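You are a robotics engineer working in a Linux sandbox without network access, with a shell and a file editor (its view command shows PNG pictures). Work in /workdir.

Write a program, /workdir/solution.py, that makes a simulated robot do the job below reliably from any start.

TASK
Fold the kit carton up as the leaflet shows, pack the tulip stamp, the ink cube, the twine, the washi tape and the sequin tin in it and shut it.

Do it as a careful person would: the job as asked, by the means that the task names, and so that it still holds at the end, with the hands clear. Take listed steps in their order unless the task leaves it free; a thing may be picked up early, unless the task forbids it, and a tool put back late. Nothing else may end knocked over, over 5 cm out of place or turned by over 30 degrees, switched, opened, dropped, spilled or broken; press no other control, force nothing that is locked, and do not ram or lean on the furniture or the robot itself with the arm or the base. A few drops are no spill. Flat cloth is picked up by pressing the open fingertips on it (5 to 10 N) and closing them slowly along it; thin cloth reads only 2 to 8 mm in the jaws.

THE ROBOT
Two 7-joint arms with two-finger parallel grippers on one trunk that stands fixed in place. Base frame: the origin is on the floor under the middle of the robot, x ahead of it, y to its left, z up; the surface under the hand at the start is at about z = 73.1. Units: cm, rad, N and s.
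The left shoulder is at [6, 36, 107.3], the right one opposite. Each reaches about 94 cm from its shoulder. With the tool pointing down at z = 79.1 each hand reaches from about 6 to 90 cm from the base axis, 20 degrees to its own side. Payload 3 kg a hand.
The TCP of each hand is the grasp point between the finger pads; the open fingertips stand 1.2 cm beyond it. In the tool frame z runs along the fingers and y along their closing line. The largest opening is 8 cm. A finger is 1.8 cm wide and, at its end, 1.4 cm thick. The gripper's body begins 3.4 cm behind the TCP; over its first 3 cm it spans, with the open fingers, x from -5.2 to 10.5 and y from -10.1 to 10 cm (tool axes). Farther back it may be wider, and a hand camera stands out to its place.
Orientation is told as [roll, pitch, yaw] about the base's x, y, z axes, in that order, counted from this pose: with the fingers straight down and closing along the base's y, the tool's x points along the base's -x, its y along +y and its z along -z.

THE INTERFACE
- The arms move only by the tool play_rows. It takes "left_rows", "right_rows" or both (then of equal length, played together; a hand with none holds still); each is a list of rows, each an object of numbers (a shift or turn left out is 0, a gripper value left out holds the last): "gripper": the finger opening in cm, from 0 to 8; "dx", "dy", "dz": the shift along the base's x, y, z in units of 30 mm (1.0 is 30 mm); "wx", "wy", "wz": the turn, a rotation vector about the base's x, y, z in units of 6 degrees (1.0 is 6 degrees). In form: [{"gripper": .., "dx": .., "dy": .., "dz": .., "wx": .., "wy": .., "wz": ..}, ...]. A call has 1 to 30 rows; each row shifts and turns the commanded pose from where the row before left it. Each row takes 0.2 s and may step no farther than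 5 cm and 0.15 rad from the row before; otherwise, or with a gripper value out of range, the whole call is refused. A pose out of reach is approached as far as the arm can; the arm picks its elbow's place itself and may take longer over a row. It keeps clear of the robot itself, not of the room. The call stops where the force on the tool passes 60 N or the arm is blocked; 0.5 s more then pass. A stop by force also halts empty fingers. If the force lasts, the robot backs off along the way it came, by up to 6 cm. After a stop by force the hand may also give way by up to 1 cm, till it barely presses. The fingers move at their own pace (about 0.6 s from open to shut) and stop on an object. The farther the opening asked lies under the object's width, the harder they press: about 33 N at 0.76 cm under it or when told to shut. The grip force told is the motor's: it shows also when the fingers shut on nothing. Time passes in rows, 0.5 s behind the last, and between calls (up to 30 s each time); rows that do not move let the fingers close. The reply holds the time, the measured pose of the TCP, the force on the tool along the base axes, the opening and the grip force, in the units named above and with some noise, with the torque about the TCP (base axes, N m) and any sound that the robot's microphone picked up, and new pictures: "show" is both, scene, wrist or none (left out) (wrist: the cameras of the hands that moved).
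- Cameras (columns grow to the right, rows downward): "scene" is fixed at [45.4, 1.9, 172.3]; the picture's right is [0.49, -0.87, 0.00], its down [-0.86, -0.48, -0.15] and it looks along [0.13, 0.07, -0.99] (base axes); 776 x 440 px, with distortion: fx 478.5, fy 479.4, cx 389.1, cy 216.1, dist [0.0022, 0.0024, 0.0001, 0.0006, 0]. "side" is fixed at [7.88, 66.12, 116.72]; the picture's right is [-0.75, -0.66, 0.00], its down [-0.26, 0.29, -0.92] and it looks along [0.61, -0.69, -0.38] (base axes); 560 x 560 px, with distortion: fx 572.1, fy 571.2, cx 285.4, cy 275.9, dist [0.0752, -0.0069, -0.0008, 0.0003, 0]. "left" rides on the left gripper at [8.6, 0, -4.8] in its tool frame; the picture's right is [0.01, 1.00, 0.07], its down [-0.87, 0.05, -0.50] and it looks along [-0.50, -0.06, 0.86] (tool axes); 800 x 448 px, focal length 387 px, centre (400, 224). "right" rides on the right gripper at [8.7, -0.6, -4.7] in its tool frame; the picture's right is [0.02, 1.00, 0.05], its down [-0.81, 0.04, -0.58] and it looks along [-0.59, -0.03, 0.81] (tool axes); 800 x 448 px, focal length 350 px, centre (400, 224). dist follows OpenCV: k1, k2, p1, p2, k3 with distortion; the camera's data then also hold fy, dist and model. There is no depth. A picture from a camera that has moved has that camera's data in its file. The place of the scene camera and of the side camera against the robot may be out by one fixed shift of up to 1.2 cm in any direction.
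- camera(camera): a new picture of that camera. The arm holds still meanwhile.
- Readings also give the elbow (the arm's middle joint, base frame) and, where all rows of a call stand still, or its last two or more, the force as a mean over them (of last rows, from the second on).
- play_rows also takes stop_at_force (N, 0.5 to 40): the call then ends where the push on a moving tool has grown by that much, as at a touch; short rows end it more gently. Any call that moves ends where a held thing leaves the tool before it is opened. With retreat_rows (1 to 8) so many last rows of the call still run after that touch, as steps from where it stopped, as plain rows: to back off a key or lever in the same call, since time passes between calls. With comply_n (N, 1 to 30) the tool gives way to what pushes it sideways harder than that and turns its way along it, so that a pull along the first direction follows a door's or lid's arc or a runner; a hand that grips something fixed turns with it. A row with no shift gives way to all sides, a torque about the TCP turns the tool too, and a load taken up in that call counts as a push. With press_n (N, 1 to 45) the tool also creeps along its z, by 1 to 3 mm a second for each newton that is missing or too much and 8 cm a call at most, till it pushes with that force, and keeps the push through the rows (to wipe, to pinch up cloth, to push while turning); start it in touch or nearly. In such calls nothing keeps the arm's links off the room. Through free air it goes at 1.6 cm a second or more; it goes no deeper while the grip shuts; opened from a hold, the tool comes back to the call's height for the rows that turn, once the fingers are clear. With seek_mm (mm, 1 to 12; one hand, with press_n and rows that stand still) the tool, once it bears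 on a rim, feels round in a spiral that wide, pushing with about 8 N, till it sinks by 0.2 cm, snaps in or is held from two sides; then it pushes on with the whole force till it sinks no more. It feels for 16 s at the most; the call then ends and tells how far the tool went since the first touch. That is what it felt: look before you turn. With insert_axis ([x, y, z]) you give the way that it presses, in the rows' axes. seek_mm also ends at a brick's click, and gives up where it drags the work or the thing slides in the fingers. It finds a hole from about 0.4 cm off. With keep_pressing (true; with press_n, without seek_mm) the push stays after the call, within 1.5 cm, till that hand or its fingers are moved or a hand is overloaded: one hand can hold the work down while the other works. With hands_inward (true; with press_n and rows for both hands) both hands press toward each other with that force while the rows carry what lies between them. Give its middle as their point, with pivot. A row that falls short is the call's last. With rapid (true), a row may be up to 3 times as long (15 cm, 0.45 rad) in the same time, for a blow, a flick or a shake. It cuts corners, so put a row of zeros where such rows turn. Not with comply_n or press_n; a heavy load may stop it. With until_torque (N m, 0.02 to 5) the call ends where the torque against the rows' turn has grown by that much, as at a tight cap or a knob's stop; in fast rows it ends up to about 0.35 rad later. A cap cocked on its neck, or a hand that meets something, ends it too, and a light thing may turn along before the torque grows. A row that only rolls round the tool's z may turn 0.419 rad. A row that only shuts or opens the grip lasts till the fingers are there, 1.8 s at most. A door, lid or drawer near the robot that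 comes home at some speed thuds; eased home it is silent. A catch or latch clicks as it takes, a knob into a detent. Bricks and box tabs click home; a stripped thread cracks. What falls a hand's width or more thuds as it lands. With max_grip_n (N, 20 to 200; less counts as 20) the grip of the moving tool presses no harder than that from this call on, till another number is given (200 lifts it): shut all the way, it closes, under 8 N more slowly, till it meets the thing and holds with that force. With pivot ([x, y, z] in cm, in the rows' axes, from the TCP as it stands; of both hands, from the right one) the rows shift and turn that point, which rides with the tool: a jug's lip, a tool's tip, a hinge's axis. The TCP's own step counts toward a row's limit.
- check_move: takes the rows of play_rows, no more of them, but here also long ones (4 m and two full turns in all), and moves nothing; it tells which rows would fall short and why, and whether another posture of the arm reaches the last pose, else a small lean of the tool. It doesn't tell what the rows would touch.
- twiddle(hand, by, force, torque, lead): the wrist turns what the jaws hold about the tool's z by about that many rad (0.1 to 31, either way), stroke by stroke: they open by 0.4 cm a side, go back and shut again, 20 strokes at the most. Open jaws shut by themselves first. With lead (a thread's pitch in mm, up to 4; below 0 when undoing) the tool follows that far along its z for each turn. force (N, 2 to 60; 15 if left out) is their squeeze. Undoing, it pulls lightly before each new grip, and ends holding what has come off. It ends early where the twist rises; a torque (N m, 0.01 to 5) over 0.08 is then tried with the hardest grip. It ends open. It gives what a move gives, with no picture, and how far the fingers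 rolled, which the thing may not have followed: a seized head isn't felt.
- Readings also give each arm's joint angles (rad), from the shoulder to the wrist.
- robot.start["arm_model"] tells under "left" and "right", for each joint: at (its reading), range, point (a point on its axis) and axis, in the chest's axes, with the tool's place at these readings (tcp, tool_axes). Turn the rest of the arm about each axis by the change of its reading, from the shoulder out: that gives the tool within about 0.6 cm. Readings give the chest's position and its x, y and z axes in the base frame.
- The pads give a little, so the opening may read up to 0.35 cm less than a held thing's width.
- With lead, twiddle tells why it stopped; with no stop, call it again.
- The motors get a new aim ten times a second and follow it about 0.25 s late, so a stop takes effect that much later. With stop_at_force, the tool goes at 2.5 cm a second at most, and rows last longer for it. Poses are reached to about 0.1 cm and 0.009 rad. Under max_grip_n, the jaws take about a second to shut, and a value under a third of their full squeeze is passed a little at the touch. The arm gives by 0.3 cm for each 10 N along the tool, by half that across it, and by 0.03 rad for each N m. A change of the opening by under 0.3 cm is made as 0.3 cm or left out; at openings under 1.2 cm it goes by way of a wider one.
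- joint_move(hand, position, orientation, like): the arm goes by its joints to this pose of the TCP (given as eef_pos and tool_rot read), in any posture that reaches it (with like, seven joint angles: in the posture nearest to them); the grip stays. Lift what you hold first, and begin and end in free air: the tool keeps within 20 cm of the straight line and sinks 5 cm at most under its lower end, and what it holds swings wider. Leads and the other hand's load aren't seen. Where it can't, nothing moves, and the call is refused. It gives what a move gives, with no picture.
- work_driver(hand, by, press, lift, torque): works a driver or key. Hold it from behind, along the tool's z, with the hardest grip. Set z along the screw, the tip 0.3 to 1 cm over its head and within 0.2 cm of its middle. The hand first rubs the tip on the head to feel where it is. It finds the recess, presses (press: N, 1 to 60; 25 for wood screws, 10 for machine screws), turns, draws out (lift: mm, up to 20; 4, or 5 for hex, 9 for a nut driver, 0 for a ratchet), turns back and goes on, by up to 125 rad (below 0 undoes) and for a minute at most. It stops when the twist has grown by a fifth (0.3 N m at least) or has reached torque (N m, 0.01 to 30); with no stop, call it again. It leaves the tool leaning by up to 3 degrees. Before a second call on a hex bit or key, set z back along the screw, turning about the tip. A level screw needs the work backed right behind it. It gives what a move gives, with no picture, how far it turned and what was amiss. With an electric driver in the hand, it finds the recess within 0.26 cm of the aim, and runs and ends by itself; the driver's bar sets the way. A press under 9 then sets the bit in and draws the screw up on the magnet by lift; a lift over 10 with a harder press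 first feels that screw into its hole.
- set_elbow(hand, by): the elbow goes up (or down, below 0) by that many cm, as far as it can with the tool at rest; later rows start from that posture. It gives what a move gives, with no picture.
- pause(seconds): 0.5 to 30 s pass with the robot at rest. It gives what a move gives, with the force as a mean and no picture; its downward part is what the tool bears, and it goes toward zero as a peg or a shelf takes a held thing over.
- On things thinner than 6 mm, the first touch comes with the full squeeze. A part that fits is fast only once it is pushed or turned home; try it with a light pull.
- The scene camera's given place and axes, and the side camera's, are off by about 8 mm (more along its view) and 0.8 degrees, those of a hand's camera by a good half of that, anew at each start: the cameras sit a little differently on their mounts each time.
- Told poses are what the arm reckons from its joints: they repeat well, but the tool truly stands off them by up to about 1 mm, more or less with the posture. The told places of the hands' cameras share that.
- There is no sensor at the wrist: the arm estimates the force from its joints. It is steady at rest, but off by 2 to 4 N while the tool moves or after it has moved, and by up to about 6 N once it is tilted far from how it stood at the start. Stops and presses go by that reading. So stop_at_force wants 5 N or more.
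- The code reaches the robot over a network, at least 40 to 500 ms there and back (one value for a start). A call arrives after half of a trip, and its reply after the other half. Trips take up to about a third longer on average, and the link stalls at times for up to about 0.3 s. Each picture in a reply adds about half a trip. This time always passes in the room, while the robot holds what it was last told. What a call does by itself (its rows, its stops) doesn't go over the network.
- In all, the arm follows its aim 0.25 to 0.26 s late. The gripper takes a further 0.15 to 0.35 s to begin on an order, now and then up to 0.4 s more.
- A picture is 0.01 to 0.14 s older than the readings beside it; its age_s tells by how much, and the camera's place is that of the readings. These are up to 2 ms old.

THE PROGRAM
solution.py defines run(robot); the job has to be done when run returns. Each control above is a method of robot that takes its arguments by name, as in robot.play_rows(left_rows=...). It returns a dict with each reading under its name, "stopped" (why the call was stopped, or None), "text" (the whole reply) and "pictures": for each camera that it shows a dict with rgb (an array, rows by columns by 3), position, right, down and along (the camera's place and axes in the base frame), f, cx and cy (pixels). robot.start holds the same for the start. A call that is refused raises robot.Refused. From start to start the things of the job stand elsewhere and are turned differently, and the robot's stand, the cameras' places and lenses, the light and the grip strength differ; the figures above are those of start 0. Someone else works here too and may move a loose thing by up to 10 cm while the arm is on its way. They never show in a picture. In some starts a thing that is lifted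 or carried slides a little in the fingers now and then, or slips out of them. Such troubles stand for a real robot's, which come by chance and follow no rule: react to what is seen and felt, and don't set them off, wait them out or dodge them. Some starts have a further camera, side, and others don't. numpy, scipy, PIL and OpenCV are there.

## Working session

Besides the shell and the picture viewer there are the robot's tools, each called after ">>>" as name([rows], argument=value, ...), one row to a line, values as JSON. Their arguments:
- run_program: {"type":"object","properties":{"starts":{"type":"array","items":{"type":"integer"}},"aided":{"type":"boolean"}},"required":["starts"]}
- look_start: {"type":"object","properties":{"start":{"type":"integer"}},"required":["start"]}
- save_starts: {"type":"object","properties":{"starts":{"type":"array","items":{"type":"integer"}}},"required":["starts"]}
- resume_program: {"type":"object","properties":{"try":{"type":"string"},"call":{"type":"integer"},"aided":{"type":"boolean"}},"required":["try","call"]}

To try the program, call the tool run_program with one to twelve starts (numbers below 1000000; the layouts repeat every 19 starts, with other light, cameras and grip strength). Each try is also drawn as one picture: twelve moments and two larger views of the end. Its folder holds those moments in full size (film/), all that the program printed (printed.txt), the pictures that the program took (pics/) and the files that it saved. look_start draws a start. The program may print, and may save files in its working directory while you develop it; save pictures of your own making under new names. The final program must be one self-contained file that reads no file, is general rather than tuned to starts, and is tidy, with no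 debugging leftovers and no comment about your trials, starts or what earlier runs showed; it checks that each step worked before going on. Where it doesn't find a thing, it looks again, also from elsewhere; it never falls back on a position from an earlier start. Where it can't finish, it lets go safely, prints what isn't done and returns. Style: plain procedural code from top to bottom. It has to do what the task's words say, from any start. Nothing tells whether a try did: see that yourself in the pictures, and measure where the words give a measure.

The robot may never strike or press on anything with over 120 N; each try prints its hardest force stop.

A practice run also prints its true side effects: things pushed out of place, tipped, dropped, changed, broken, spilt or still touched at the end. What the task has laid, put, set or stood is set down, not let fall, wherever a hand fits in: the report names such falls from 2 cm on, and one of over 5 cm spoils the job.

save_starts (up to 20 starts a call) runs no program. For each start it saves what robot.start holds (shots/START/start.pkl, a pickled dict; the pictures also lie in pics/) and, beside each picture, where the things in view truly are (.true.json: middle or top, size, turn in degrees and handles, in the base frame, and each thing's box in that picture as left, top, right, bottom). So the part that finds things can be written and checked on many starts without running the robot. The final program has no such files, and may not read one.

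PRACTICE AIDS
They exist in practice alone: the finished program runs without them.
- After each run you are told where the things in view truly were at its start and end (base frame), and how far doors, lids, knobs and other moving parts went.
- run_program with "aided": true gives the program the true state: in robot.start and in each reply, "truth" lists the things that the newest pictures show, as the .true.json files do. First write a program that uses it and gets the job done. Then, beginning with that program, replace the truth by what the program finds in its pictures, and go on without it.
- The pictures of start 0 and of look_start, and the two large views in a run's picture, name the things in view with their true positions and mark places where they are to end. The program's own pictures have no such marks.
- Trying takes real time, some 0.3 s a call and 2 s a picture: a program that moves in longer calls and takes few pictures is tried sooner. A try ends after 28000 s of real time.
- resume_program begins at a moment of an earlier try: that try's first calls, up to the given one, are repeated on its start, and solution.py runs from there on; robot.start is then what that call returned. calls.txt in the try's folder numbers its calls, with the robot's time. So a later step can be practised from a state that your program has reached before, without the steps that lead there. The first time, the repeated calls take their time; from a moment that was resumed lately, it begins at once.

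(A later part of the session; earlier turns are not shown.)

```bash
cd /workdir && ls && wc -l dev/p*.py && cat b.sh && cat dev/p1.py
```

```text
__pycache__
b.sh
dev
jobs
last.sh
lg.sh
mk.sh
mont.py
pics
runs
shots
sm.sh
solution.py
start0
v
x.sh
  276 dev/p1.py
  106 dev/p2.py
  272 dev/p3.py
  262 dev/p4.py
  399 dev/p5.py
   62 dev/p6.py
 1377 total
#!/bin/bash
# dev build: b.sh "stop='x',troubles=1" [job file to resume]
cd /workdir; cat dev/p[1-6].py dev/dbg.py > solution.py; echo "CFG.update($1)" >> solution.py
[ -n "$2" ] && echo "CFG['resume']='$(cat $2)'" >> solution.py
python3 -m py_compile solution.py
"""Fold the kit carton, pack the five craft things in it and shut it.

Lengths are in cm and angles in degrees. Unless said otherwise, places are in the carton's frame:
the origin is on the table under the middle of the carton's floor, y points to the lid and z up.
"""
import re
from types import SimpleNamespace

import cv2
import numpy as np
from scipy.spatial import cKDTree
from scipy.spatial.transform import Rotation

X, Y, Z = np.eye(3)
HANDS = {'left': 1, 'right': -1}    # and the side of the robot that each is on
ENDS = {-1: 'near', 1: 'far'}       # the carton's sides along its x, as the robot sees them
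DOWN = np.diag([-1., 1., -1.])      # the tool's axes with the fingers straight down
TIP = 1.18                          # from the TCP to the end of the fingers
CARD = .3                           # thickness of the card
WALL, LID, FLAP = 5.1, 16.28, 4.19  # lengths of the panels
FINE, COARSE = .15, .5              # pitches of the views from above
CARRY = 8.6                         # height of the TCP at which a thing clears the carton's walls
THING_HEIGHT = 1.95
THINGS = {'washi tape': ((4.4,), 1), 'ink cube': ((3.55, 3.55), 90), 'tulip stamp': ((3.6, 4.4), 180),
          'twine': ((3.8,), 1), 'sequin tin': ((4.5,), 1)}      # usual size of the top, and its symmetry
SLOTS = {'ink cube': (.2, .35), 'tulip stamp': (-4.4, .35), 'twine': (4.6, .35),
         'washi tape': (0, -4.45), 'sequin tin': (0, 5.25)}     # a cross, clear of the lid's wings and flap

job = SimpleNamespace()             # the robot, its last reply and all that has been found out


class Trouble(Exception):
    """A step did not work."""


# ---------------------------------------------------------------- geometry

def vec(*numbers):
    return np.array(numbers, float)


def cos_sin(angle):
    return np.cos(np.radians(angle)), np.sin(np.radians(angle))


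def rot(turn):
    """The matrix of a rotation vector."""
    return cv2.Rodrigues(np.radians(turn))[0]


def wrap(angle, period=360):
    return (angle + period / 2) % period - period / 2


def grid(low, high, pitch):
    """Points of a plane, rows along x and columns along y."""
    return np.stack(np.meshgrid(*map(np.arange, low, high, (pitch, pitch)), indexing='ij'), -1)


def disc(radius):
    return cv2.getStructuringElement(cv2.MORPH_ELLIPSE, (2 * round(radius) + 1,) * 2)


def die_cut():
    """The flat blank: for each panel its parent, a point of its crease, the way it points and its outline."""
    def whole(half):
        return half + [(-x, y) for x, y in half[::-1]]
    panels = {
        'floor': (None, (0, 0), Y, whole([(8.17, -8.68), (8.17, 8.68)])),
        'front': ('floor', (0, -8.68), -Y, whole([(8.34, -8.68), (8.34, -13.78)])),
        'top': ('front', (0, -13.78), -Y, whole([(7.9, -13.78), (7.9, -14.44)])),
        'inner': ('top', (0, -14.44), -Y, whole([(7.9, -14.44), (7.6, -19.3)])),
        'back': ('floor', (0, 8.68), Y, whole([(8.17, 8.68), (8.17, 13.78)])),
        'lid': ('back', (0, 13.78), Y, whole([(7.75, 13.78), (7.75, 30.06)])),
        'flap': ('lid', (0, 30.06), Y, whole([(7.1, 30.06), (5.95, 34.25)]))}
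    side = [(8.17, -8.32), (13.27, -8.32), (13.27, 8.32), (8.17, 8.32)]
    ear = [(8.49, 8.32), (13.1, 8.32), (13.1, 12.3), (12.1, 14.2), (8.49, 14.2)]
    wing = [(7.75, 14.25), (9.2, 14.9), (10.3, 16), (11.2, 17.4), (11.9, 19.2), (11.9, 27.7), (7.75, 29.3)]
    tab = [(2.85, -19.3), (2.85, -19.6), (6.15, -19.6), (6.15, -19.3)]
    for name, s in (('near', -1), ('far', 1)):
        panels[name + ' side'] = ('floor', (s * 8.17, 0), s * X, vec(*side) * (s, 1))
        panels[name + ' front ear'] = (name + ' side', (0, -8.32), -Y, vec(*ear) * (s, -1))
        panels[name + ' back ear'] = (name + ' side', (0, 8.32), Y, vec(*ear) * (s, 1))
        panels[name + ' wing'] = ('lid', (s * 7.72, 0), s * X, vec(*wing) * (s, 1))
        panels[name + ' tab'] = ('inner', (0, -19.3), -Y, vec(*tab) * (s, 1))
    return panels


def rim(outline):
    """Points along an outline: on the card's lower face, on its upper face, and a little farther along."""
    corners = vec(*outline)
    here, ahead = [], []
    for a, b in zip(corners, np.roll(corners, -1, 0)):
        points = np.linspace(a, b, int(np.linalg.norm(b - a) / .5) + 2)[:-1]
        here.append(points)
        ahead.append(points + .1 * (b - a) / np.linalg.norm(b - a))
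    return np.stack([np.insert(np.vstack(p), 2, z, 1) for p, z in ((here, 0), (here, CARD), (ahead, 0))])


PLAN = grid((10, -75), (110, 75), COARSE)      # the cells of all maps, in the base frame
PANELS = die_cut()
RIMS = {name: rim(panel[3]) for name, panel in PANELS.items()}
CUTS = np.cumsum([points.shape[1] for points in RIMS.values()])[:-1]


def frame(state=None):
    """Origin and axes of the carton's frame in the base frame."""
    state = state or job.state
    return vec(state['x'], state['y'], state['z']), rot(state['yaw'] * Z)


def carton_rims(state):
    """The rims of all panels in the base frame, folded to the angles in state."""
    placed = {None: frame(state)}
    for name, (parent, crease, way, _) in PANELS.items():
        origin, axes = placed[parent]
        if state[name]:
            crease, fold = vec(*crease, CARD / 2), rot(state[name] * vec(way[1], -way[0], 0))
            origin, axes = origin + axes @ (crease - fold @ crease), axes @ fold
        placed[name] = origin, axes
    return np.concatenate([placed[name][0] + RIMS[name] @ placed[name][1].T for name in PANELS], 1)


def fill_panels(shape, pixels):
    mask = np.zeros(shape[:2], np.uint8)
    for panel in np.split(pixels[:2], CUTS, 1):
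        hull = cv2.convexHull(np.round(np.clip(panel, -9999, 9999) * 8).astype(np.int32).reshape(-1, 2))
        cv2.fillConvexPoly(mask, hull, 1, shift=3)
    return mask


def cells(points):
    """Column and row on the maps of points of the base frame."""
    return (points[..., :2] - PLAN[0, 0])[..., ::-1] / COARSE


def footprint(state):
    return fill_panels(PLAN.shape, cells(carton_rims(state)))


# ---------------------------------------------------------------- seeing the carton

def camera_pose(picture, state):
    """Place and axes of a picture's camera, with the error of its mount taken out."""
    error = vec(*[state[picture['name'], i] for i in range(6)])
    axes = np.column_stack([picture['right'], picture['down'], picture['along']])
    return picture['position'] + axes @ error[:3], axes @ rot(error[3:])


def project(picture, points, state=None):
    """Pixels of points of the base frame."""
    place, axes = camera_pose(picture, state or job.state)
    seen = (points - place) @ axes
    flat = seen[..., :2] / np.maximum(seen[..., 2:], 1)
    if 'dist' in picture:
        k1, k2, p1, p2, k3 = picture['dist']
        r2 = np.minimum((flat ** 2).sum(-1, keepdims=True), 2)
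        flat = flat * (1 + r2 * (k1 + r2 * (k2 + r2 * k3)) + 2 * flat @ vec([p2], [p1])) + r2 * vec(p2, p1)
    return flat * (picture['f'], picture.get('fy', picture['f'])) + (picture['cx'] - .5, picture['cy'] - .5)


def sample(image, pixels, outside=0):
    """An image's values at a list or a grid of pixels."""
    grid = np.clip(pixels, -9, 9999).astype(np.float32).reshape(-1, pixels.shape[-2], 2)
    values = cv2.remap(image, grid, None, cv2.INTER_LINEAR, borderValue=(outside,) * 4)
    return values.reshape(pixels.shape[:-1] + image.shape[2:])


def from_above(picture, points, height):
    """The picture's colours at these points, so high over the table; 0 where it doesn't show them."""
    rgb = picture['rgb']
    if picture['name'] in HANDS:
        rgb = rgb[:int(.72 * len(rgb))]     # the fingers fill the rest
    pixels = project(picture, np.insert(points, 2, job.state['z'] + height, -1))
    shown = ((pixels > 1) & (pixels < vec(*rgb.shape[1::-1]) - 2)).all(-1, keepdims=True)
    return sample(rgb.astype(np.float32), pixels) * shown


def warmth(rgb):
    """High on the card, low on the table, and in between on the robot."""
    rgb = cv2.GaussianBlur(rgb.astype(np.float32), (0, 0), 1)
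    return (rgb[..., 0] - rgb[..., 2]) / (rgb.sum(-1) + 30)


def silhouette(picture, state):
    return fill_panels(picture['rgb'].shape, project(picture, carton_rims(state), state))


def mark_card(picture):
    """Add to a picture where it shows card (1) or table (-1), and the edges between them with their normals."""
    tone = warmth(picture['rgb'])
    mask = silhouette(picture, job.state)
    around = cv2.dilate(mask, np.ones((61, 61), np.uint8)) > mask
    card = np.percentile(tone[mask > 0] if mask.any() else tone, 60)
    table = np.percentile(tone[around] if around.any() else tone, 25)
    tone = (tone - table) / np.clip(card - table, .12, .35) - .5
    inside = (tone > 0).astype(np.uint8)
    rows, columns = np.nonzero(inside - cv2.erode(inside, None))
    slope = np.column_stack([g[rows, columns] for g in np.gradient(tone)[::-1]])
    steep = np.linalg.norm(slope, axis=1, keepdims=True) + 1e-6
    normals = -slope / steep
    pixels = np.column_stack([columns, rows]) + normals * tone[rows, columns, None] / steep
    sharp = np.flatnonzero(steep[:, 0] > .08)[:30000]
    pixels, normals = np.vstack([pixels[sharp], (0, 0)]), np.vstack([normals[sharp], (0, 0)])
    real = (sample(tone, pixels + 3 * normals) < -.2) & (sample(tone, pixels - 3 * normals) > .15)
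    real[-1] = True
    picture['card'] = (tone > .2).astype(int) - (tone < -.3)
    picture['edges'] = cKDTree(np.hstack([pixels, 30 * normals])[real])


def match(picture, state, reach):
    """Pair the outline that state predicts with the edges seen within reach (cm) of it."""
    rims = carton_rims(state)
    pixels = project(picture, rims, state)
    mask = fill_panels(picture['rgb'].shape, pixels)
    along = pixels[2] - pixels[0]
    normals = along[:, ::-1] * (1, -1) / (np.linalg.norm(along, axis=1, keepdims=True) + 1e-9)
    index = np.tile(np.arange(len(normals)), 2)
    normals = np.vstack([normals, -normals])
    face = (((pixels[1] - pixels[0])[index] * normals).sum(1) > 0).astype(int)
    at = pixels[face, index]
    bare = (sample(mask, at + 2.5 * normals, 1) == 0) & (sample(mask, at + 6 * normals, 1) == 0)
    face, index, at, normals = face[bare], index[bare], at[bare], normals[bare]
    size = np.linalg.norm(rims[0, index] - picture['position'], axis=1) / picture['f']
    gap, nearest = picture['edges'].query(np.hstack([at, 30 * normals]))
    found = picture['edges'].data[nearest]
    agree = (found[:, 2:] * normals).sum(1) > 25
    miss = np.linalg.norm(found[:, :2] - at, axis=1) / (reach / size + 1.5)
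    across = ((found[:, :2] - at) * normals).sum(1) / (reach / size + 1)
    weight = agree * (miss < 2.5) * np.clip(1 - across ** 2, 0, 1)
    return face, index, found[:, :2], normals, weight


def fit(pictures, state, spread, reaches=(2, 2, 1, 1, .5, .5, .25, .15, .15)):
    """Move the entries of state named in spread (their uncertainty) until the outline fits the pictures.

    Gives the new state, and how many cm of the outline were seen where they belong.
    """
    for picture in pictures:
        if 'edges' not in picture:
            mark_card(picture)

    def moved(shift):
        return {**state, **{key: state[key] + s * spread[key] for key, s in zip(spread, shift)}}

    def errors(shift):
        trial = moved(shift)
        rims = carton_rims(trial)
        return np.concatenate([4 * shift] + [
            weight * ((project(picture, rims[face, index], trial) - found) * normals).sum(1)
            for picture, (face, index, found, normals, weight) in zip(pictures, pairs)])

    shift = np.zeros(len(spread))
    for reach in reaches:
        pairs = [match(picture, moved(shift), reach) for picture in pictures]
        now = errors(shift)
        slopes = np.column_stack([(errors(shift + step) - now) / .01 for step in .01 * np.eye(len(shift))])
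        shift -= np.linalg.lstsq(slopes, now, rcond=None)[0]
    seen = np.zeros(len(carton_rims(state)[0]))
    for _, index, _, _, weight in pairs:
        np.maximum.at(seen, index, weight)
    return moved(shift), seen.sum() / 2


def search(picture, yaws):
    """The carton's likeliest pose anywhere in a picture."""
    card = np.clip(warmth(from_above(picture, PLAN, 0)) / .1, -1, 1)
    row, column = np.array(card.shape) // 2
    best = -np.inf, None
    for yaw in yaws:
        shape = footprint({**job.state, 'x': PLAN[row, column, 0], 'y': PLAN[row, column, 1], 'yaw': yaw})
        score = cv2.filter2D(card, -1, 3. * shape - 2 * cv2.dilate(shape, disc(6)), borderType=cv2.BORDER_CONSTANT)
        if score.max() > best[0]:
            x, y = PLAN.reshape(-1, 2)[score.argmax()]
            best = score.max(), {**job.state, 'x': x, 'y': y, 'yaw': yaw}
    return best[1]
```

```bash
cd /workdir && cat dev/p3.py
```

```text
# ---------------------------------------------------------------- moving and looking

def tool(yaw, pitch=0, roll=0):
    """Axes of a hand. Yaw turns the side opposite its camera away from x, and pitch leans the hand to that side."""
    return rot(yaw * Z) @ rot(pitch * Y) @ rot(roll * X) @ DOWN


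def heading(hand, axes):
    """The yaw of a hand, counted within the range of its wrist."""
    return wrap(np.degrees(np.arctan2(-axes[0, 1], axes[1, 1])) + 60 * HANDS[hand]) - 60 * HANDS[hand]


def local(place, axes, opening):
    """A waypoint of the base frame in the carton's frame."""
    origin, turn = frame()
    return (place - origin) @ turn, turn.T @ axes, opening


def measured(hand):
    axes = Rotation.from_euler('xyz', job.reply[hand + '_tool_rot']).as_matrix() @ DOWN
    return vec(*job.reply[hand + '_eef_pos']), axes


def turn_between(old, new):
    return Rotation.from_matrix(new @ old.T).as_rotvec(degrees=True)


def note(reply):
    job.reply = reply
    job.clicks += ' '.join(re.findall('heard:.*', reply['text'])).count('click')


def dwell(seconds=9):
    """Keep still, so that a crease sets."""
    note(job.robot.pause(seconds=seconds))


def move(ways, step=3, turn=7, hold=1, **options):
    """Lead each hand through its waypoints (place, axes, opening), both in step."""
    origin, axes = frame()
    paths = {hand: [job.aim[hand]] for hand in HANDS}
    for i in range(max(map(len, ways.values()))):
        legs = {}
        for hand, path in paths.items():
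            goal = ways[hand][i] if i < len(ways.get(hand, ())) else local(*path[-1])
            legs[hand] = origin + axes @ goal[0] - path[-1][0], turn_between(path[-1][1], axes @ goal[1]), goal[2]
        count = 1 + int(max(max(np.linalg.norm(s) / step, np.linalg.norm(t) / turn) for s, t, _ in legs.values()))
        for hand, (shift, twist, opening) in legs.items():
            place, held, _ = paths[hand][-1]
            paths[hand] += [(place + f * shift, rot(f * twist) @ held, opening) for f in np.linspace(0, 1, count + 1)[1:]]
    paths = {hand: path[1:] + path[-1:] * hold for hand, path in paths.items()}
    hands, stops = list(ways), 0
    while paths['left']:
        rows = {}
        for hand in hands:
            path = [job.aim[hand]] + paths[hand][:30]
            rows[hand + '_rows'] = [dict(zip(('dx', 'dy', 'dz', 'wx', 'wy', 'wz', 'gripper'), map(float, (
                *(b[0] - a[0]) / 3, *turn_between(a[1], b[1]) / 6, np.clip(b[2], 0, 8))))) for a, b in zip(path, path[1:])]
            job.aim[hand] = path[-1]
        note(job.robot.play_rows(**rows, **options))
        done, why = 30, job.reply['stopped']
        if why:
            job.aim = {hand: (*measured(hand), job.aim[hand][2]) for hand in HANDS}
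            hands, stops, row = HANDS, stops + 1, re.search(r'row (\d+)', why)
            if 'stop_at_force' in options and 'left the tool' not in why:
                return
            if 'left the tool' not in why or job.held or stops > 5:
                raise Trouble(why)
            done = int(row[1]) - 1 if row else 0    # card that slides out of the jaws is no reason to stop
        paths = {hand: path[done:] for hand, path in paths.items()}
    if job.held and job.reply[job.held.origin[0] + '_finger_gap'] < 1.4:
        raise Trouble(f'the {job.held.name} slipped out of the fingers')
    for hand in ways:
        if np.linalg.norm(measured(hand)[0] - job.aim[hand][0]) > 2.5:
            job.aim[hand] = (*measured(hand), job.aim[hand][2])
            raise Trouble(f'the {hand} arm fell short')


def go(hand, *way, **options):
    move({hand: way}, **options)


def nudge(hand, shift=0, opening=None, **options):
    place, axes, last = local(*job.aim[hand])
    go(hand, (place + shift, axes, last if opening is None else opening), **options)


def overreach(hand, places, axes):
    """By how much the arm is too short for its TCP to be at these places of the base frame."""
    to_flange = places - 21 * axes[:, 2] - job.shoulders[hand]
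    along = to_flange @ axes[:, 2]
    return np.hypot(along, np.sqrt((to_flange ** 2).sum(-1) - along ** 2) - 8.8) - 71.3


def in_reach(hand, place, axes, opening):
    """A waypoint in free air (base frame), drawn toward the shoulder as far as the arm needs."""
    outward = (place - job.shoulders[hand]) * (1, 1, 0)
    return local(place - max(0, overreach(hand, place, axes) - .3) * outward / np.linalg.norm(outward), axes, opening)


def lift(hand, height=13):
    """Ease a hand off what it touches and raise it to this height."""
    place, axes, opening = job.aim[hand]
    way = job.state['z'] + height - place[2]
    if way > 2:
        go(hand, *[in_reach(hand, place + rise * Z, axes, opening) for rise in (.5, 1, 1.5, 2, way)])
    if np.linalg.norm(measured(hand)[0] - job.aim[hand][0]) > .4:
        job.aim[hand] = (*measured(hand), opening)


def bulges(places, axes):
    """Where the body and the camera of a hand stick out, seen from above, with its TCP at each of these places."""
    points = vec([0, 0, 0], [-5.2, 0, -5], [-3, 10, -5], [3, 10, -5], [-3, -10, -5], [3, -10, -5], [10.5, 0, -6],
                 [0, 5, -5], [0, -5, -5], [5, 0, -12], [-5, 0, -12])
    return places[:, None, :2] + (points @ axes.T)[:, :2]


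def room_for(places, axes):
    """How far a hand stays from anything large with its TCP at these places of the base frame."""
    return sample(job.room, cells(bulges(places, axes)), 99).min(1)


def travel(hand, place, axes, opening, height=22):
    """Go up, across and down to a pose of the base frame, over whatever stands in the way."""
    start, old, _ = job.aim[hand]
    yaws = heading(hand, old), heading(hand, axes)
    tilt = turn_between(rot((yaws[1] - yaws[0]) * Z) @ old, axes)
    way = [(start + f * (place - start), rot(f * tilt) @ rot(f * (yaws[1] - yaws[0]) * Z) @ old)
           for f in np.linspace(0, 1, 9)]
    if min(room_for(at[None], held)[0] for at, held in way) < 1.5:
        height = max(height, 16)
    lift(hand, height)
    way = [(vec(*at[:2], max(at[2], job.state['z'] + height)), held) for at, held in way] + [(place, axes)]
    go(hand, *[in_reach(hand, at, held, opening) for at, held in way], step=4, hold=2)


def come(hand, place, axes, opening):
    """Travel to a pose of the carton's frame."""
    origin, turn = frame()
    travel(hand, origin + turn @ place, turn @ axes, opening)


def park(**swings):
    """Take hands out of the way and out of the scene camera's view, with their elbows swung so far out (rad)."""
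    for hand, swing in (swings or dict.fromkeys(HANDS, 0)).items():
        place = vec(40, 52 * HANDS[hand], 106)
        posture = vec(-.19, -.54, -.23, 2.62, -.14, 1.05, -.32) + swing * vec(-.8, 0, .75, 0, .45, 0, -.35)
        if np.linalg.norm(job.aim[hand][0] - place) > 3:
            travel(hand, place, tool(0), 8)
        if abs(posture - job.reply[hand + '_joint angles'])[::2].max() > .12:
            note(job.robot.joint_move(hand=hand, position=place.tolist(), orientation=[0, 0, 0], like=posture.tolist()))
            job.aim[hand] = (*measured(hand), 8)


def snap(camera):
    return {**job.robot.camera(camera=camera)['pictures'][camera], 'name': camera}


def view(hand, point, axes, distance):
    """A picture from a hand's camera, aimed at a point of the table (base frame)."""
    place, along = job.mounts[hand]
    travel(hand, vec(*point[:2], job.state['z']) - axes @ (place + distance * along), axes, 8)
    return snap(hand)


def look(hand, *panels):
    """Bring the carton's pose and angles up to date. These panels may stand at any angle."""
    pictures = [snap(hand), snap('scene')]
    loose = [name for name in PANELS if name in panels or job.state[name] and name not in job.locked]
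    spread = {'x': 1, 'y': 1, 'yaw': 3, **dict.fromkeys(loose, 6)}
    state, seen = fit(pictures, job.state, spread)
    elsewhere = fit(pictures, search(pictures[1], job.state['yaw'] + np.arange(-40, 41, 8)), spread)
    if elsewhere[1] > 1.2 * seen + 5:
        state, seen = elsewhere
    for name in panels:
        trials = [{**state, name: angle} for angle in range(-50 * ('ear' in name.split()), 101, 5)]
        scores = [sum((p['card'] * silhouette(p, trial)).sum() for p in pictures) - 3 * abs(trial[name] - state[name])
                  for trial in trials]
        state, seen = max((state, seen), fit(pictures, trials[np.argmax(scores)], spread), key=lambda found: found[1])
    if seen < 15:
        raise Trouble('the carton was not seen')
    job.state = state
    debug_look(seen, pictures)  #D


# ---------------------------------------------------------------- finding everything

def middle(state):
    """The middle of the flat blank in the base frame."""
    origin, axes = frame(state)
    return origin + axes @ (7.3 * Y)


def find_things(pictures, names):
    """The best sighting of each of these things in the pictures."""
    sightings = [spot_things(picture, (32, -55), (98, 66)) for picture in pictures]
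    things = {name: thing for name, thing in job.things.items() if name not in names}
    for _, name, i in sorted([(-found[name].score, name, i) for i, found in enumerate(sightings) for name in found]):
        apart = all(np.linalg.norm(sightings[i][name].at - other.at) > 2.5 for other in things.values())
        if name in names and name not in things and apart:
            things[name] = sightings[i][name]
    return things


def look_for(names):
    """Search the table for these things, from other places each time that one is missing."""
    pictures = []
    for ahead, aside in ((78, 16), (58, 12), (80, 30)):
        for hand, side in HANDS.items():
            park()
            pictures.append(view(hand, (ahead, aside * side), tool(0, 10), 42))
        park()
        things = find_things(pictures + [snap('scene')], names)
        if all(name in things and things[name].score > .65 for name in names):
            break
    job.things.update(things)
    if len(things) < len(THINGS):
        raise Trouble('not found: ' + ', '.join(THINGS.keys() - things.keys()))


def keep_track():
    """Search for the things that are no longer seen where they were."""
    park()
    picture, lost = snap('scene'), []
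    for name, thing in job.things.items():
        found = spot_things(picture, thing.at - 5, thing.at + 5).get(name)
        if not found or np.linalg.norm(found.at - thing.at) > 1.5:
            lost.append(name)
    if lost:
        debug_found(str(lost), 'left', DOWN, {})  #D
        look_for(lost)


def survey():
    """Find the blank, the errors of the cameras' mounts, the table, the things and the table's height."""
    pictures = [snap('scene')]
    pose = {'x': 2, 'y': 2, 'yaw': 4}
    job.state = search(pictures[0], range(0, 360, 4))
    reverse = search(pictures[0], job.state['yaw'] + np.arange(168, 193, 4))
    job.state = max(fit(pictures, job.state, pose), fit(pictures, reverse, pose), key=lambda found: found[1])[0]
    for hand, side in HANDS.items():
        point = middle(job.state) + 8 * side * Y
        pictures += [view(hand, point - 6 * X, tool(0, 25), 42), view(hand, point + 8 * X, tool(0, 5), 40),
                     view(hand, point, tool(-70 * side, 10), 30), view(hand, point, tool(0, 10), 22)]
        park()
    mounts = {(camera, i): .8 if camera == 'scene' else .4 for camera in ('scene', *HANDS) for i in range(6)}
    rough, reaches = job.state, (3, 2, 2, 1, 1, .5, .5, .25, .15, .15)
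    job.state, seen = fit(pictures, rough, {**pose, **mounts, 'z': 1.5}, reaches)
    if seen < 70:
        raise Trouble('the blank was not found')
    map_table(pictures)
    look_for(THINGS)
    for thing in job.things.values():
        job.bare |= np.linalg.norm(PLAN - thing.at, axis=-1) < 4
    origin, axes = frame()
    spot = max((origin + y * axes[:, 1] for y in (0, 5, 10)),
               key=lambda at: min([9] + [np.linalg.norm(at[:2] - thing.at) for thing in job.things.values()]))
    travel('left', spot + 14 * Z, tool(0), 0)
    place, axes, _ = local(spot, tool(0), 0)
    look('left')
    go('left', (place + 14 * Z, axes, 0), (place + 3.2 * Z, axes, 0), hold=2)
    go('left', (place, axes, 0), step=.15, stop_at_force=8)
    height, touched = measured('left')[0][2] - TIP - CARD - .06, job.reply['stopped']
    lift('left')
    if not touched or abs(height - job.state['z']) > 1:
        raise Trouble('the table was not felt where it was seen')
    state = fit(pictures, {**rough, 'z': height}, {**pose, **mounts}, reaches)[0]
    job.state = {**state, **{key: job.state[key] for key in pose}}
    look('left')
    job.pictures = pictures  #D
```

```bash
cd /workdir && cat dev/p4.py
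```

```text
# ---------------------------------------------------------------- handling the things

def grip_place(at, axes):
    """Where the TCP goes so that the fingertips hold a thing at this point, clear of the table."""
    return np.insert(at, 2, job.state['z'] + .8 + .15 * abs(axes[2, 0]), -1) - axes[:, 2] * (.6, .6, TIP)


def clearance(points, height):
    """How far each row of points stays from the carton's edges that stand higher than this."""
    rims = carton_rims(job.state)[0]
    return cKDTree(np.vstack([rims[rims[:, 2] > job.state['z'] + height, :2], (999, 999)])).query(points)[0].min(1)


def grip_faults(hand, thing, places, axes, width, spare=0):
    """A measure of how much reach and room a hand lacks to grip a thing at each of these places."""
    others = vec(*[other.at for other in job.things.values() if other is not thing])
    fingers = places[:, None, :2] + np.outer((-1, -.7, .7, 1), (width / 2 + 2) * axes[:2, 1])
    gap = np.minimum(np.linalg.norm(fingers[:, :, None] - others, axis=-1).min((1, 2)) - 2, clearance(fingers, 2))
    room = np.minimum(room_for(places, axes), clearance(bulges(places, axes), 6) - 2) - 2 * spare
    return vec(5 * (overreach(hand, places, axes) + spare), -room, (2 - room) / 6, 1.8 - gap + spare / 2).clip(0).sum(0)


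def plan_grip(name):
    """The easiest grip on a thing: hand, axes and width. The hand leans only to reach farther."""
    thing, grips = job.things[name], []
    for hand, side in HANDS.items():
        ahead, aside = thing.at - job.shoulders[hand][:2]
        for turn in range(-420, 421, 15):
            twist = side * (thing.yaw + turn - np.degrees(np.arctan2(aside, ahead)))
            skew = abs(wrap(turn, 90)) * (len(thing.size) - 1)
            if skew > 15 or not -185 < twist < 90:
                continue
            width = thing.size[0 if abs(wrap(turn, 180)) > 45 else -1]
            for pitch in (0, -10, -18, 20, 33):
                axes = tool(thing.yaw + turn, pitch)
                faults = grip_faults(hand, thing, grip_place(thing.at[None], axes), axes, width)[0]
                cost = abs(twist) / 10 + np.hypot(ahead, aside) / 2 + skew + abs(pitch) + 20 * bool(pitch) - 12 * width
                grips.append((cost + 60 * faults, hand, axes, width))
    return min(grips, key=lambda grip: grip[0])[1:]


def pick_up(name):
    """Look at a thing from close by and take it. Gives the hand and its axes."""
    park()
    for _ in range(5):
        hand, axes, width = plan_grip(name)
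        at = job.things[name].at
        park(**{other: 0 for other in HANDS if other != hand})
        travel(hand, grip_place(at, axes) - 12 * axes[:, 2], axes, 8)
        found = spot_things(snap(hand), at - 14, at + 14)
        debug_found(name, hand, axes, found)  #D
        if name not in found or found[name].score < .55:
            look_for([name])
            continue
        job.things[name] = found[name]
        if np.linalg.norm(job.things[name].at - at) < 2.5 and plan_grip(name)[0] == hand:
            break
    else:
        raise Trouble(f'the {name} was not seen clearly')
    hand, axes, width = plan_grip(name)
    place = grip_place(job.things[name].at, axes)
    travel(hand, place + 4 * Z, axes, width + 2.4, 12)
    go(hand, local(place, axes, width + 2.4), step=.4, stop_at_force=12)
    if not job.reply['stopped']:
        nudge(hand, opening=0, hold=5, max_grip_n=25)
    if not -.8 < job.reply[hand + '_finger_gap'] - width < 1.2:
        raise Trouble(f'the {name} was not gripped')
    job.held = SimpleNamespace(name=name, origin=(hand, place, axes))
    return hand, axes


def release(hand):
    """Let go of a thing, and feel just above it that it doesn't cling to a pad."""
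    place, axes, _ = local(*job.aim[hand])
    opening = job.reply[hand + '_finger_gap'] + 1
    for _ in range(8):
        go(hand, (place + .1 * Z, axes, opening), hold=3)
        go(hand, (place + 1.8 * Z, axes, opening))
        nudge(hand, opening=0, hold=4)
        if job.reply[hand + '_finger_gap'] < 1.4:
            break
        go(hand, (place + .1 * Z, axes, 0), (place - .3 * Z, axes, opening), step=.3, hold=3)
        dwell()
    nudge(hand, opening=opening, max_grip_n=200)


def set_down(hand, place, axes):
    """Carry the held thing to this pose of the TCP (base frame) and let go if it rests there. Tells whether it did."""
    travel(hand, place + 6.2 * Z, axes, 0, CARRY)
    go(hand, local(place + .8 * Z, axes, 0), step=.5, hold=2, stop_at_force=12)
    if job.reply['stopped']:
        raise Trouble(f'the {job.held.name} did not get down to its place')
    go(hand, local(place - .9 * Z, axes, 0), step=.15, stop_at_force=7)
    rests = bool(job.reply['stopped'])
    if rests:
        job.things[job.held.name].at = (place + .6 * axes[:, 2])[:2]
        job.held = None
        release(hand)
    lift(hand, CARRY)
    return rests


def put_aside(hand, axes, taken):
    """Set the held thing down on the nearest bare spot that isn't taken and where it can be gripped upright."""
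    thing = job.things[job.held.name]
    while job.held:
        points = PLAN[(cv2.erode(np.uint8(job.bare), disc(3.5 / COARSE)) > 0) & (job.room > 4) & ~taken]
        for other in job.things.values():
            points = points[(np.linalg.norm(points - other.at, axis=1) > 6) | (other is thing)]
        if not len(points):
            raise Trouble('there is no room on the table')
        spots = []
        for yaw in np.arange(-180, 61, 30) * HANDS[hand]:
            turn = yaw - heading(hand, axes)
            turned = rot(turn * Z) @ axes
            places = grip_place(points[:30000], turned)
            faults = sum(grip_faults(hand, thing, places, held, thing.size[-1], 1) for held in (turned, tool(yaw)))
            costs = np.linalg.norm(places[:, :2] - thing.at, axis=1) + abs(yaw) / 20 + 60 * faults
            spots.append((costs.min(), places[costs.argmin()], turned, turn))
        _, place, axes, turn = min(spots, key=lambda spot: spot[0])
        thing.yaw = wrap(thing.yaw + turn)
        if not set_down(hand, place, axes):
            job.bare &= np.linalg.norm(PLAN - place[:2], axis=-1) > 15


def unpacked():
    """The things that have not been set in their slots, or have left them."""
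    origin, axes = frame()
    return [name for name, slot in SLOTS.items()
            if name not in job.packed or np.linalg.norm((job.things[name].at - origin[:2]) @ axes[:2, :2] - slot) > 1.3]


def pack():
    """Set the things in their slots, carrying them round the raised lid."""
    for _ in range(12):
        keep_track()
        look('left')
        if not unpacked():
            break
        name = unpacked()[0]
        hand, axes = pick_up(name)
        if axes[2, 2] > -.999:
            put_aside(hand, axes, cv2.dilate(footprint(job.state), disc(13 / COARSE)) > 0)   # to take it upright
            continue
        origin, turn = frame()
        x, y, _ = local(*job.aim[hand])[0]
        if y > 0 and max(x, y) > 9:
            for via in (vec(20, y, CARRY), vec(20, 0, CARRY)):
                travel(hand, origin + turn @ via, turn @ tool(0), 0, CARRY)
        axes = tool(-90 * HANDS[hand] if abs(SLOTS[name][1]) > 2 else 0)
        if set_down(hand, grip_place((origin + turn @ vec(*SLOTS[name], 0))[:2], DOWN) + (CARD + .05) * Z, turn @ axes):
            job.packed.append(name)
    picture = view('right', frame()[0], frame()[1] @ tool(0, 30), 34)
    found = spot_things(picture, frame()[0][:2] - 10, frame()[0][:2] + 10)
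    debug_found('all', 'right', DOWN, found)  #D
    job.things.update(found)
    if len(found) < len(THINGS):
        look_for(THINGS.keys() - found.keys())
    if unpacked():
        raise Trouble('not in the carton: ' + ', '.join(unpacked()))


# ---------------------------------------------------------------- laying the blank out

def work_pose():
    """Where the blank is folded: across the robot along the table's front edge, the flap near its left end."""
    x, y = job.table.corner + job.table.axes @ (13, 36.5)
    return {**job.state, 'x': max(x, 52), 'y': y, 'yaw': job.table.yaw / 2}


def blank_path():
    """Poses that take the blank to its place. In a half turn the lid goes round by the front."""
    goal = work_pose()
    turn = wrap(goal['yaw'] - job.state['yaw'] + 90) - 90
    path = []
    for f in np.linspace(0, 1, 21):
        yaw = job.state['yaw'] + f * turn
        at = middle(job.state) + min(1, f * max(1, abs(turn) / 50)) * (middle(goal) - middle(job.state))
        x, y, _ = at - rot(yaw * Z) @ (7.3 * Y)
        path.append({**job.state, 'x': x, 'y': y, 'yaw': yaw})
    return path


def make_room():
    """Move the things that lie on the blank, in its way, or where the hands will work."""
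    for _ in range(12):
        keep_track()
        path = blank_path()
        origin, axes = frame(path[-1])
        taken = (abs((PLAN - origin[:2]) @ axes[:2, :2] - (0, 4)) < (20.5, 35)).all(-1)
        taken |= cv2.dilate(np.max([footprint(state) for state in path], 0), disc(4.5 / COARSE)) > 0
        names = [name for name in THINGS if sample(np.uint8(taken), cells(job.things[name].at[None]))[0]]
        if not names:
            return
        hand, axes = pick_up(max(names, key=lambda name: job.things[name].at[1]))
        put_aside(hand, axes, cv2.dilate(np.uint8(taken), disc(1.5 / COARSE)) > 0)
    raise Trouble('the things are still in the way')


def nest(hand, side, end, path):
    """How shut fingertips sit in a nook of the blank's outline, and for how many poses of the path they can follow.

    The nooks are beside the inner wall (end -1) and between ear and wing (end 1).
    """
    edges = [((7.85, -15.5), (1, 0)), ((10, -14.2), (0, -1))] if end < 0 else [((10.3, 16), (.82, -.57)), ((10, 14.2), (0, 1))]
    points, normals = (vec(*part) * (side, 1) for part in zip(*edges))
    nests = []
    for yaw in range(0, 360, 15 if end < 0 else 90):
        axes = tool(yaw)
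        tips = vec(*[axes[:2] @ vec(i * .9, j * 1.4, 0) for i in (1, -1) for j in (1, -1)])
        place = vec(*np.linalg.solve(normals, (points * normals).sum(1) + (tips @ normals.T).max(0) + .15), TIP + .16)
        track = [(origin + turned @ place, turned @ axes) for origin, turned in map(frame, path)]
        room, short, twist = vec(*[(room_for(at[None], held)[0], overreach(hand, at, held),
                                    abs(heading(hand, held) + 55 * HANDS[hand])) for at, held in track]).T
        count = np.argmin(np.append((room > .5) & (short < 0) & (twist < 120), False))
        cost = (twist + 60 * (3 - room).clip(0))[:count + 1].max() + 40 * bool(yaw % 90) + 40 * (end > 0) * abs(axes[1, 1])
        nests.append(SimpleNamespace(place=place, axes=axes, out=vec(*np.linalg.solve(normals, (.5, .5)), 0),
                                     count=count, cost=cost, aside=vec(*[at[1] for at, _ in track])))
    return min(nests, key=lambda found: (-found.count, found.cost))


def plan_stroke(path):
    """The two opposite nests that take the blank farthest along the path, and the poses it gets through."""
    strokes = []
    for side in (1, -1):
        for end in (1, -1):
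            left, right = nest('left', side, end, path), nest('right', -side, -end, path)
            apart = left.aside - right.aside
            count = min(left.count, right.count, np.argmin(np.append(apart > 11, False)))
            strokes.append((-count, left.cost + right.cost - 3 * apart[:count + 1].min(), {'left': left, 'right': right}))
    count, _, nests = min(strokes, key=lambda stroke: stroke[:2])
    if count > -2:
        raise Trouble('the hands cannot get at the blank')
    return nests, path[:-count]


def lay_out():
    """Slide the blank to its place, caged between the fingertips of both hands."""
    def at_nests(*offsets):
        return {hand: [(n.place + out * n.out + up * Z, n.axes, 0) for out, up in offsets] for hand, n in nests.items()}

    for _ in range(7):
        make_room()
        path = blank_path()
        if abs(path[-1]['yaw'] - path[0]['yaw']) < 4 and np.linalg.norm(frame(path[-1])[0] - frame()[0]) < 1.3:
            return
        nests, path = plan_stroke(path)
        park()
        for hand, n in nests.items():
            come(hand, n.place + n.out + 14 * Z, n.axes, 0)
        look('left')
        if np.linalg.norm(frame()[0] - frame(path[0])[0]) < 1:
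            move(at_nests((1, 1)))
            move(at_nests((1, 0), (0, 0)), step=.3)
            move({hand: [local(origin + axes @ n.place, axes @ n.axes, 0) for origin, axes in map(frame, path)]
                  for hand, n in nests.items()}, step=.8)
            job.state = path[-1]
            move(at_nests((1, 0), (1, 1), (1, 14)))
            look('left')
    raise Trouble('the blank would not slide to its place')
```

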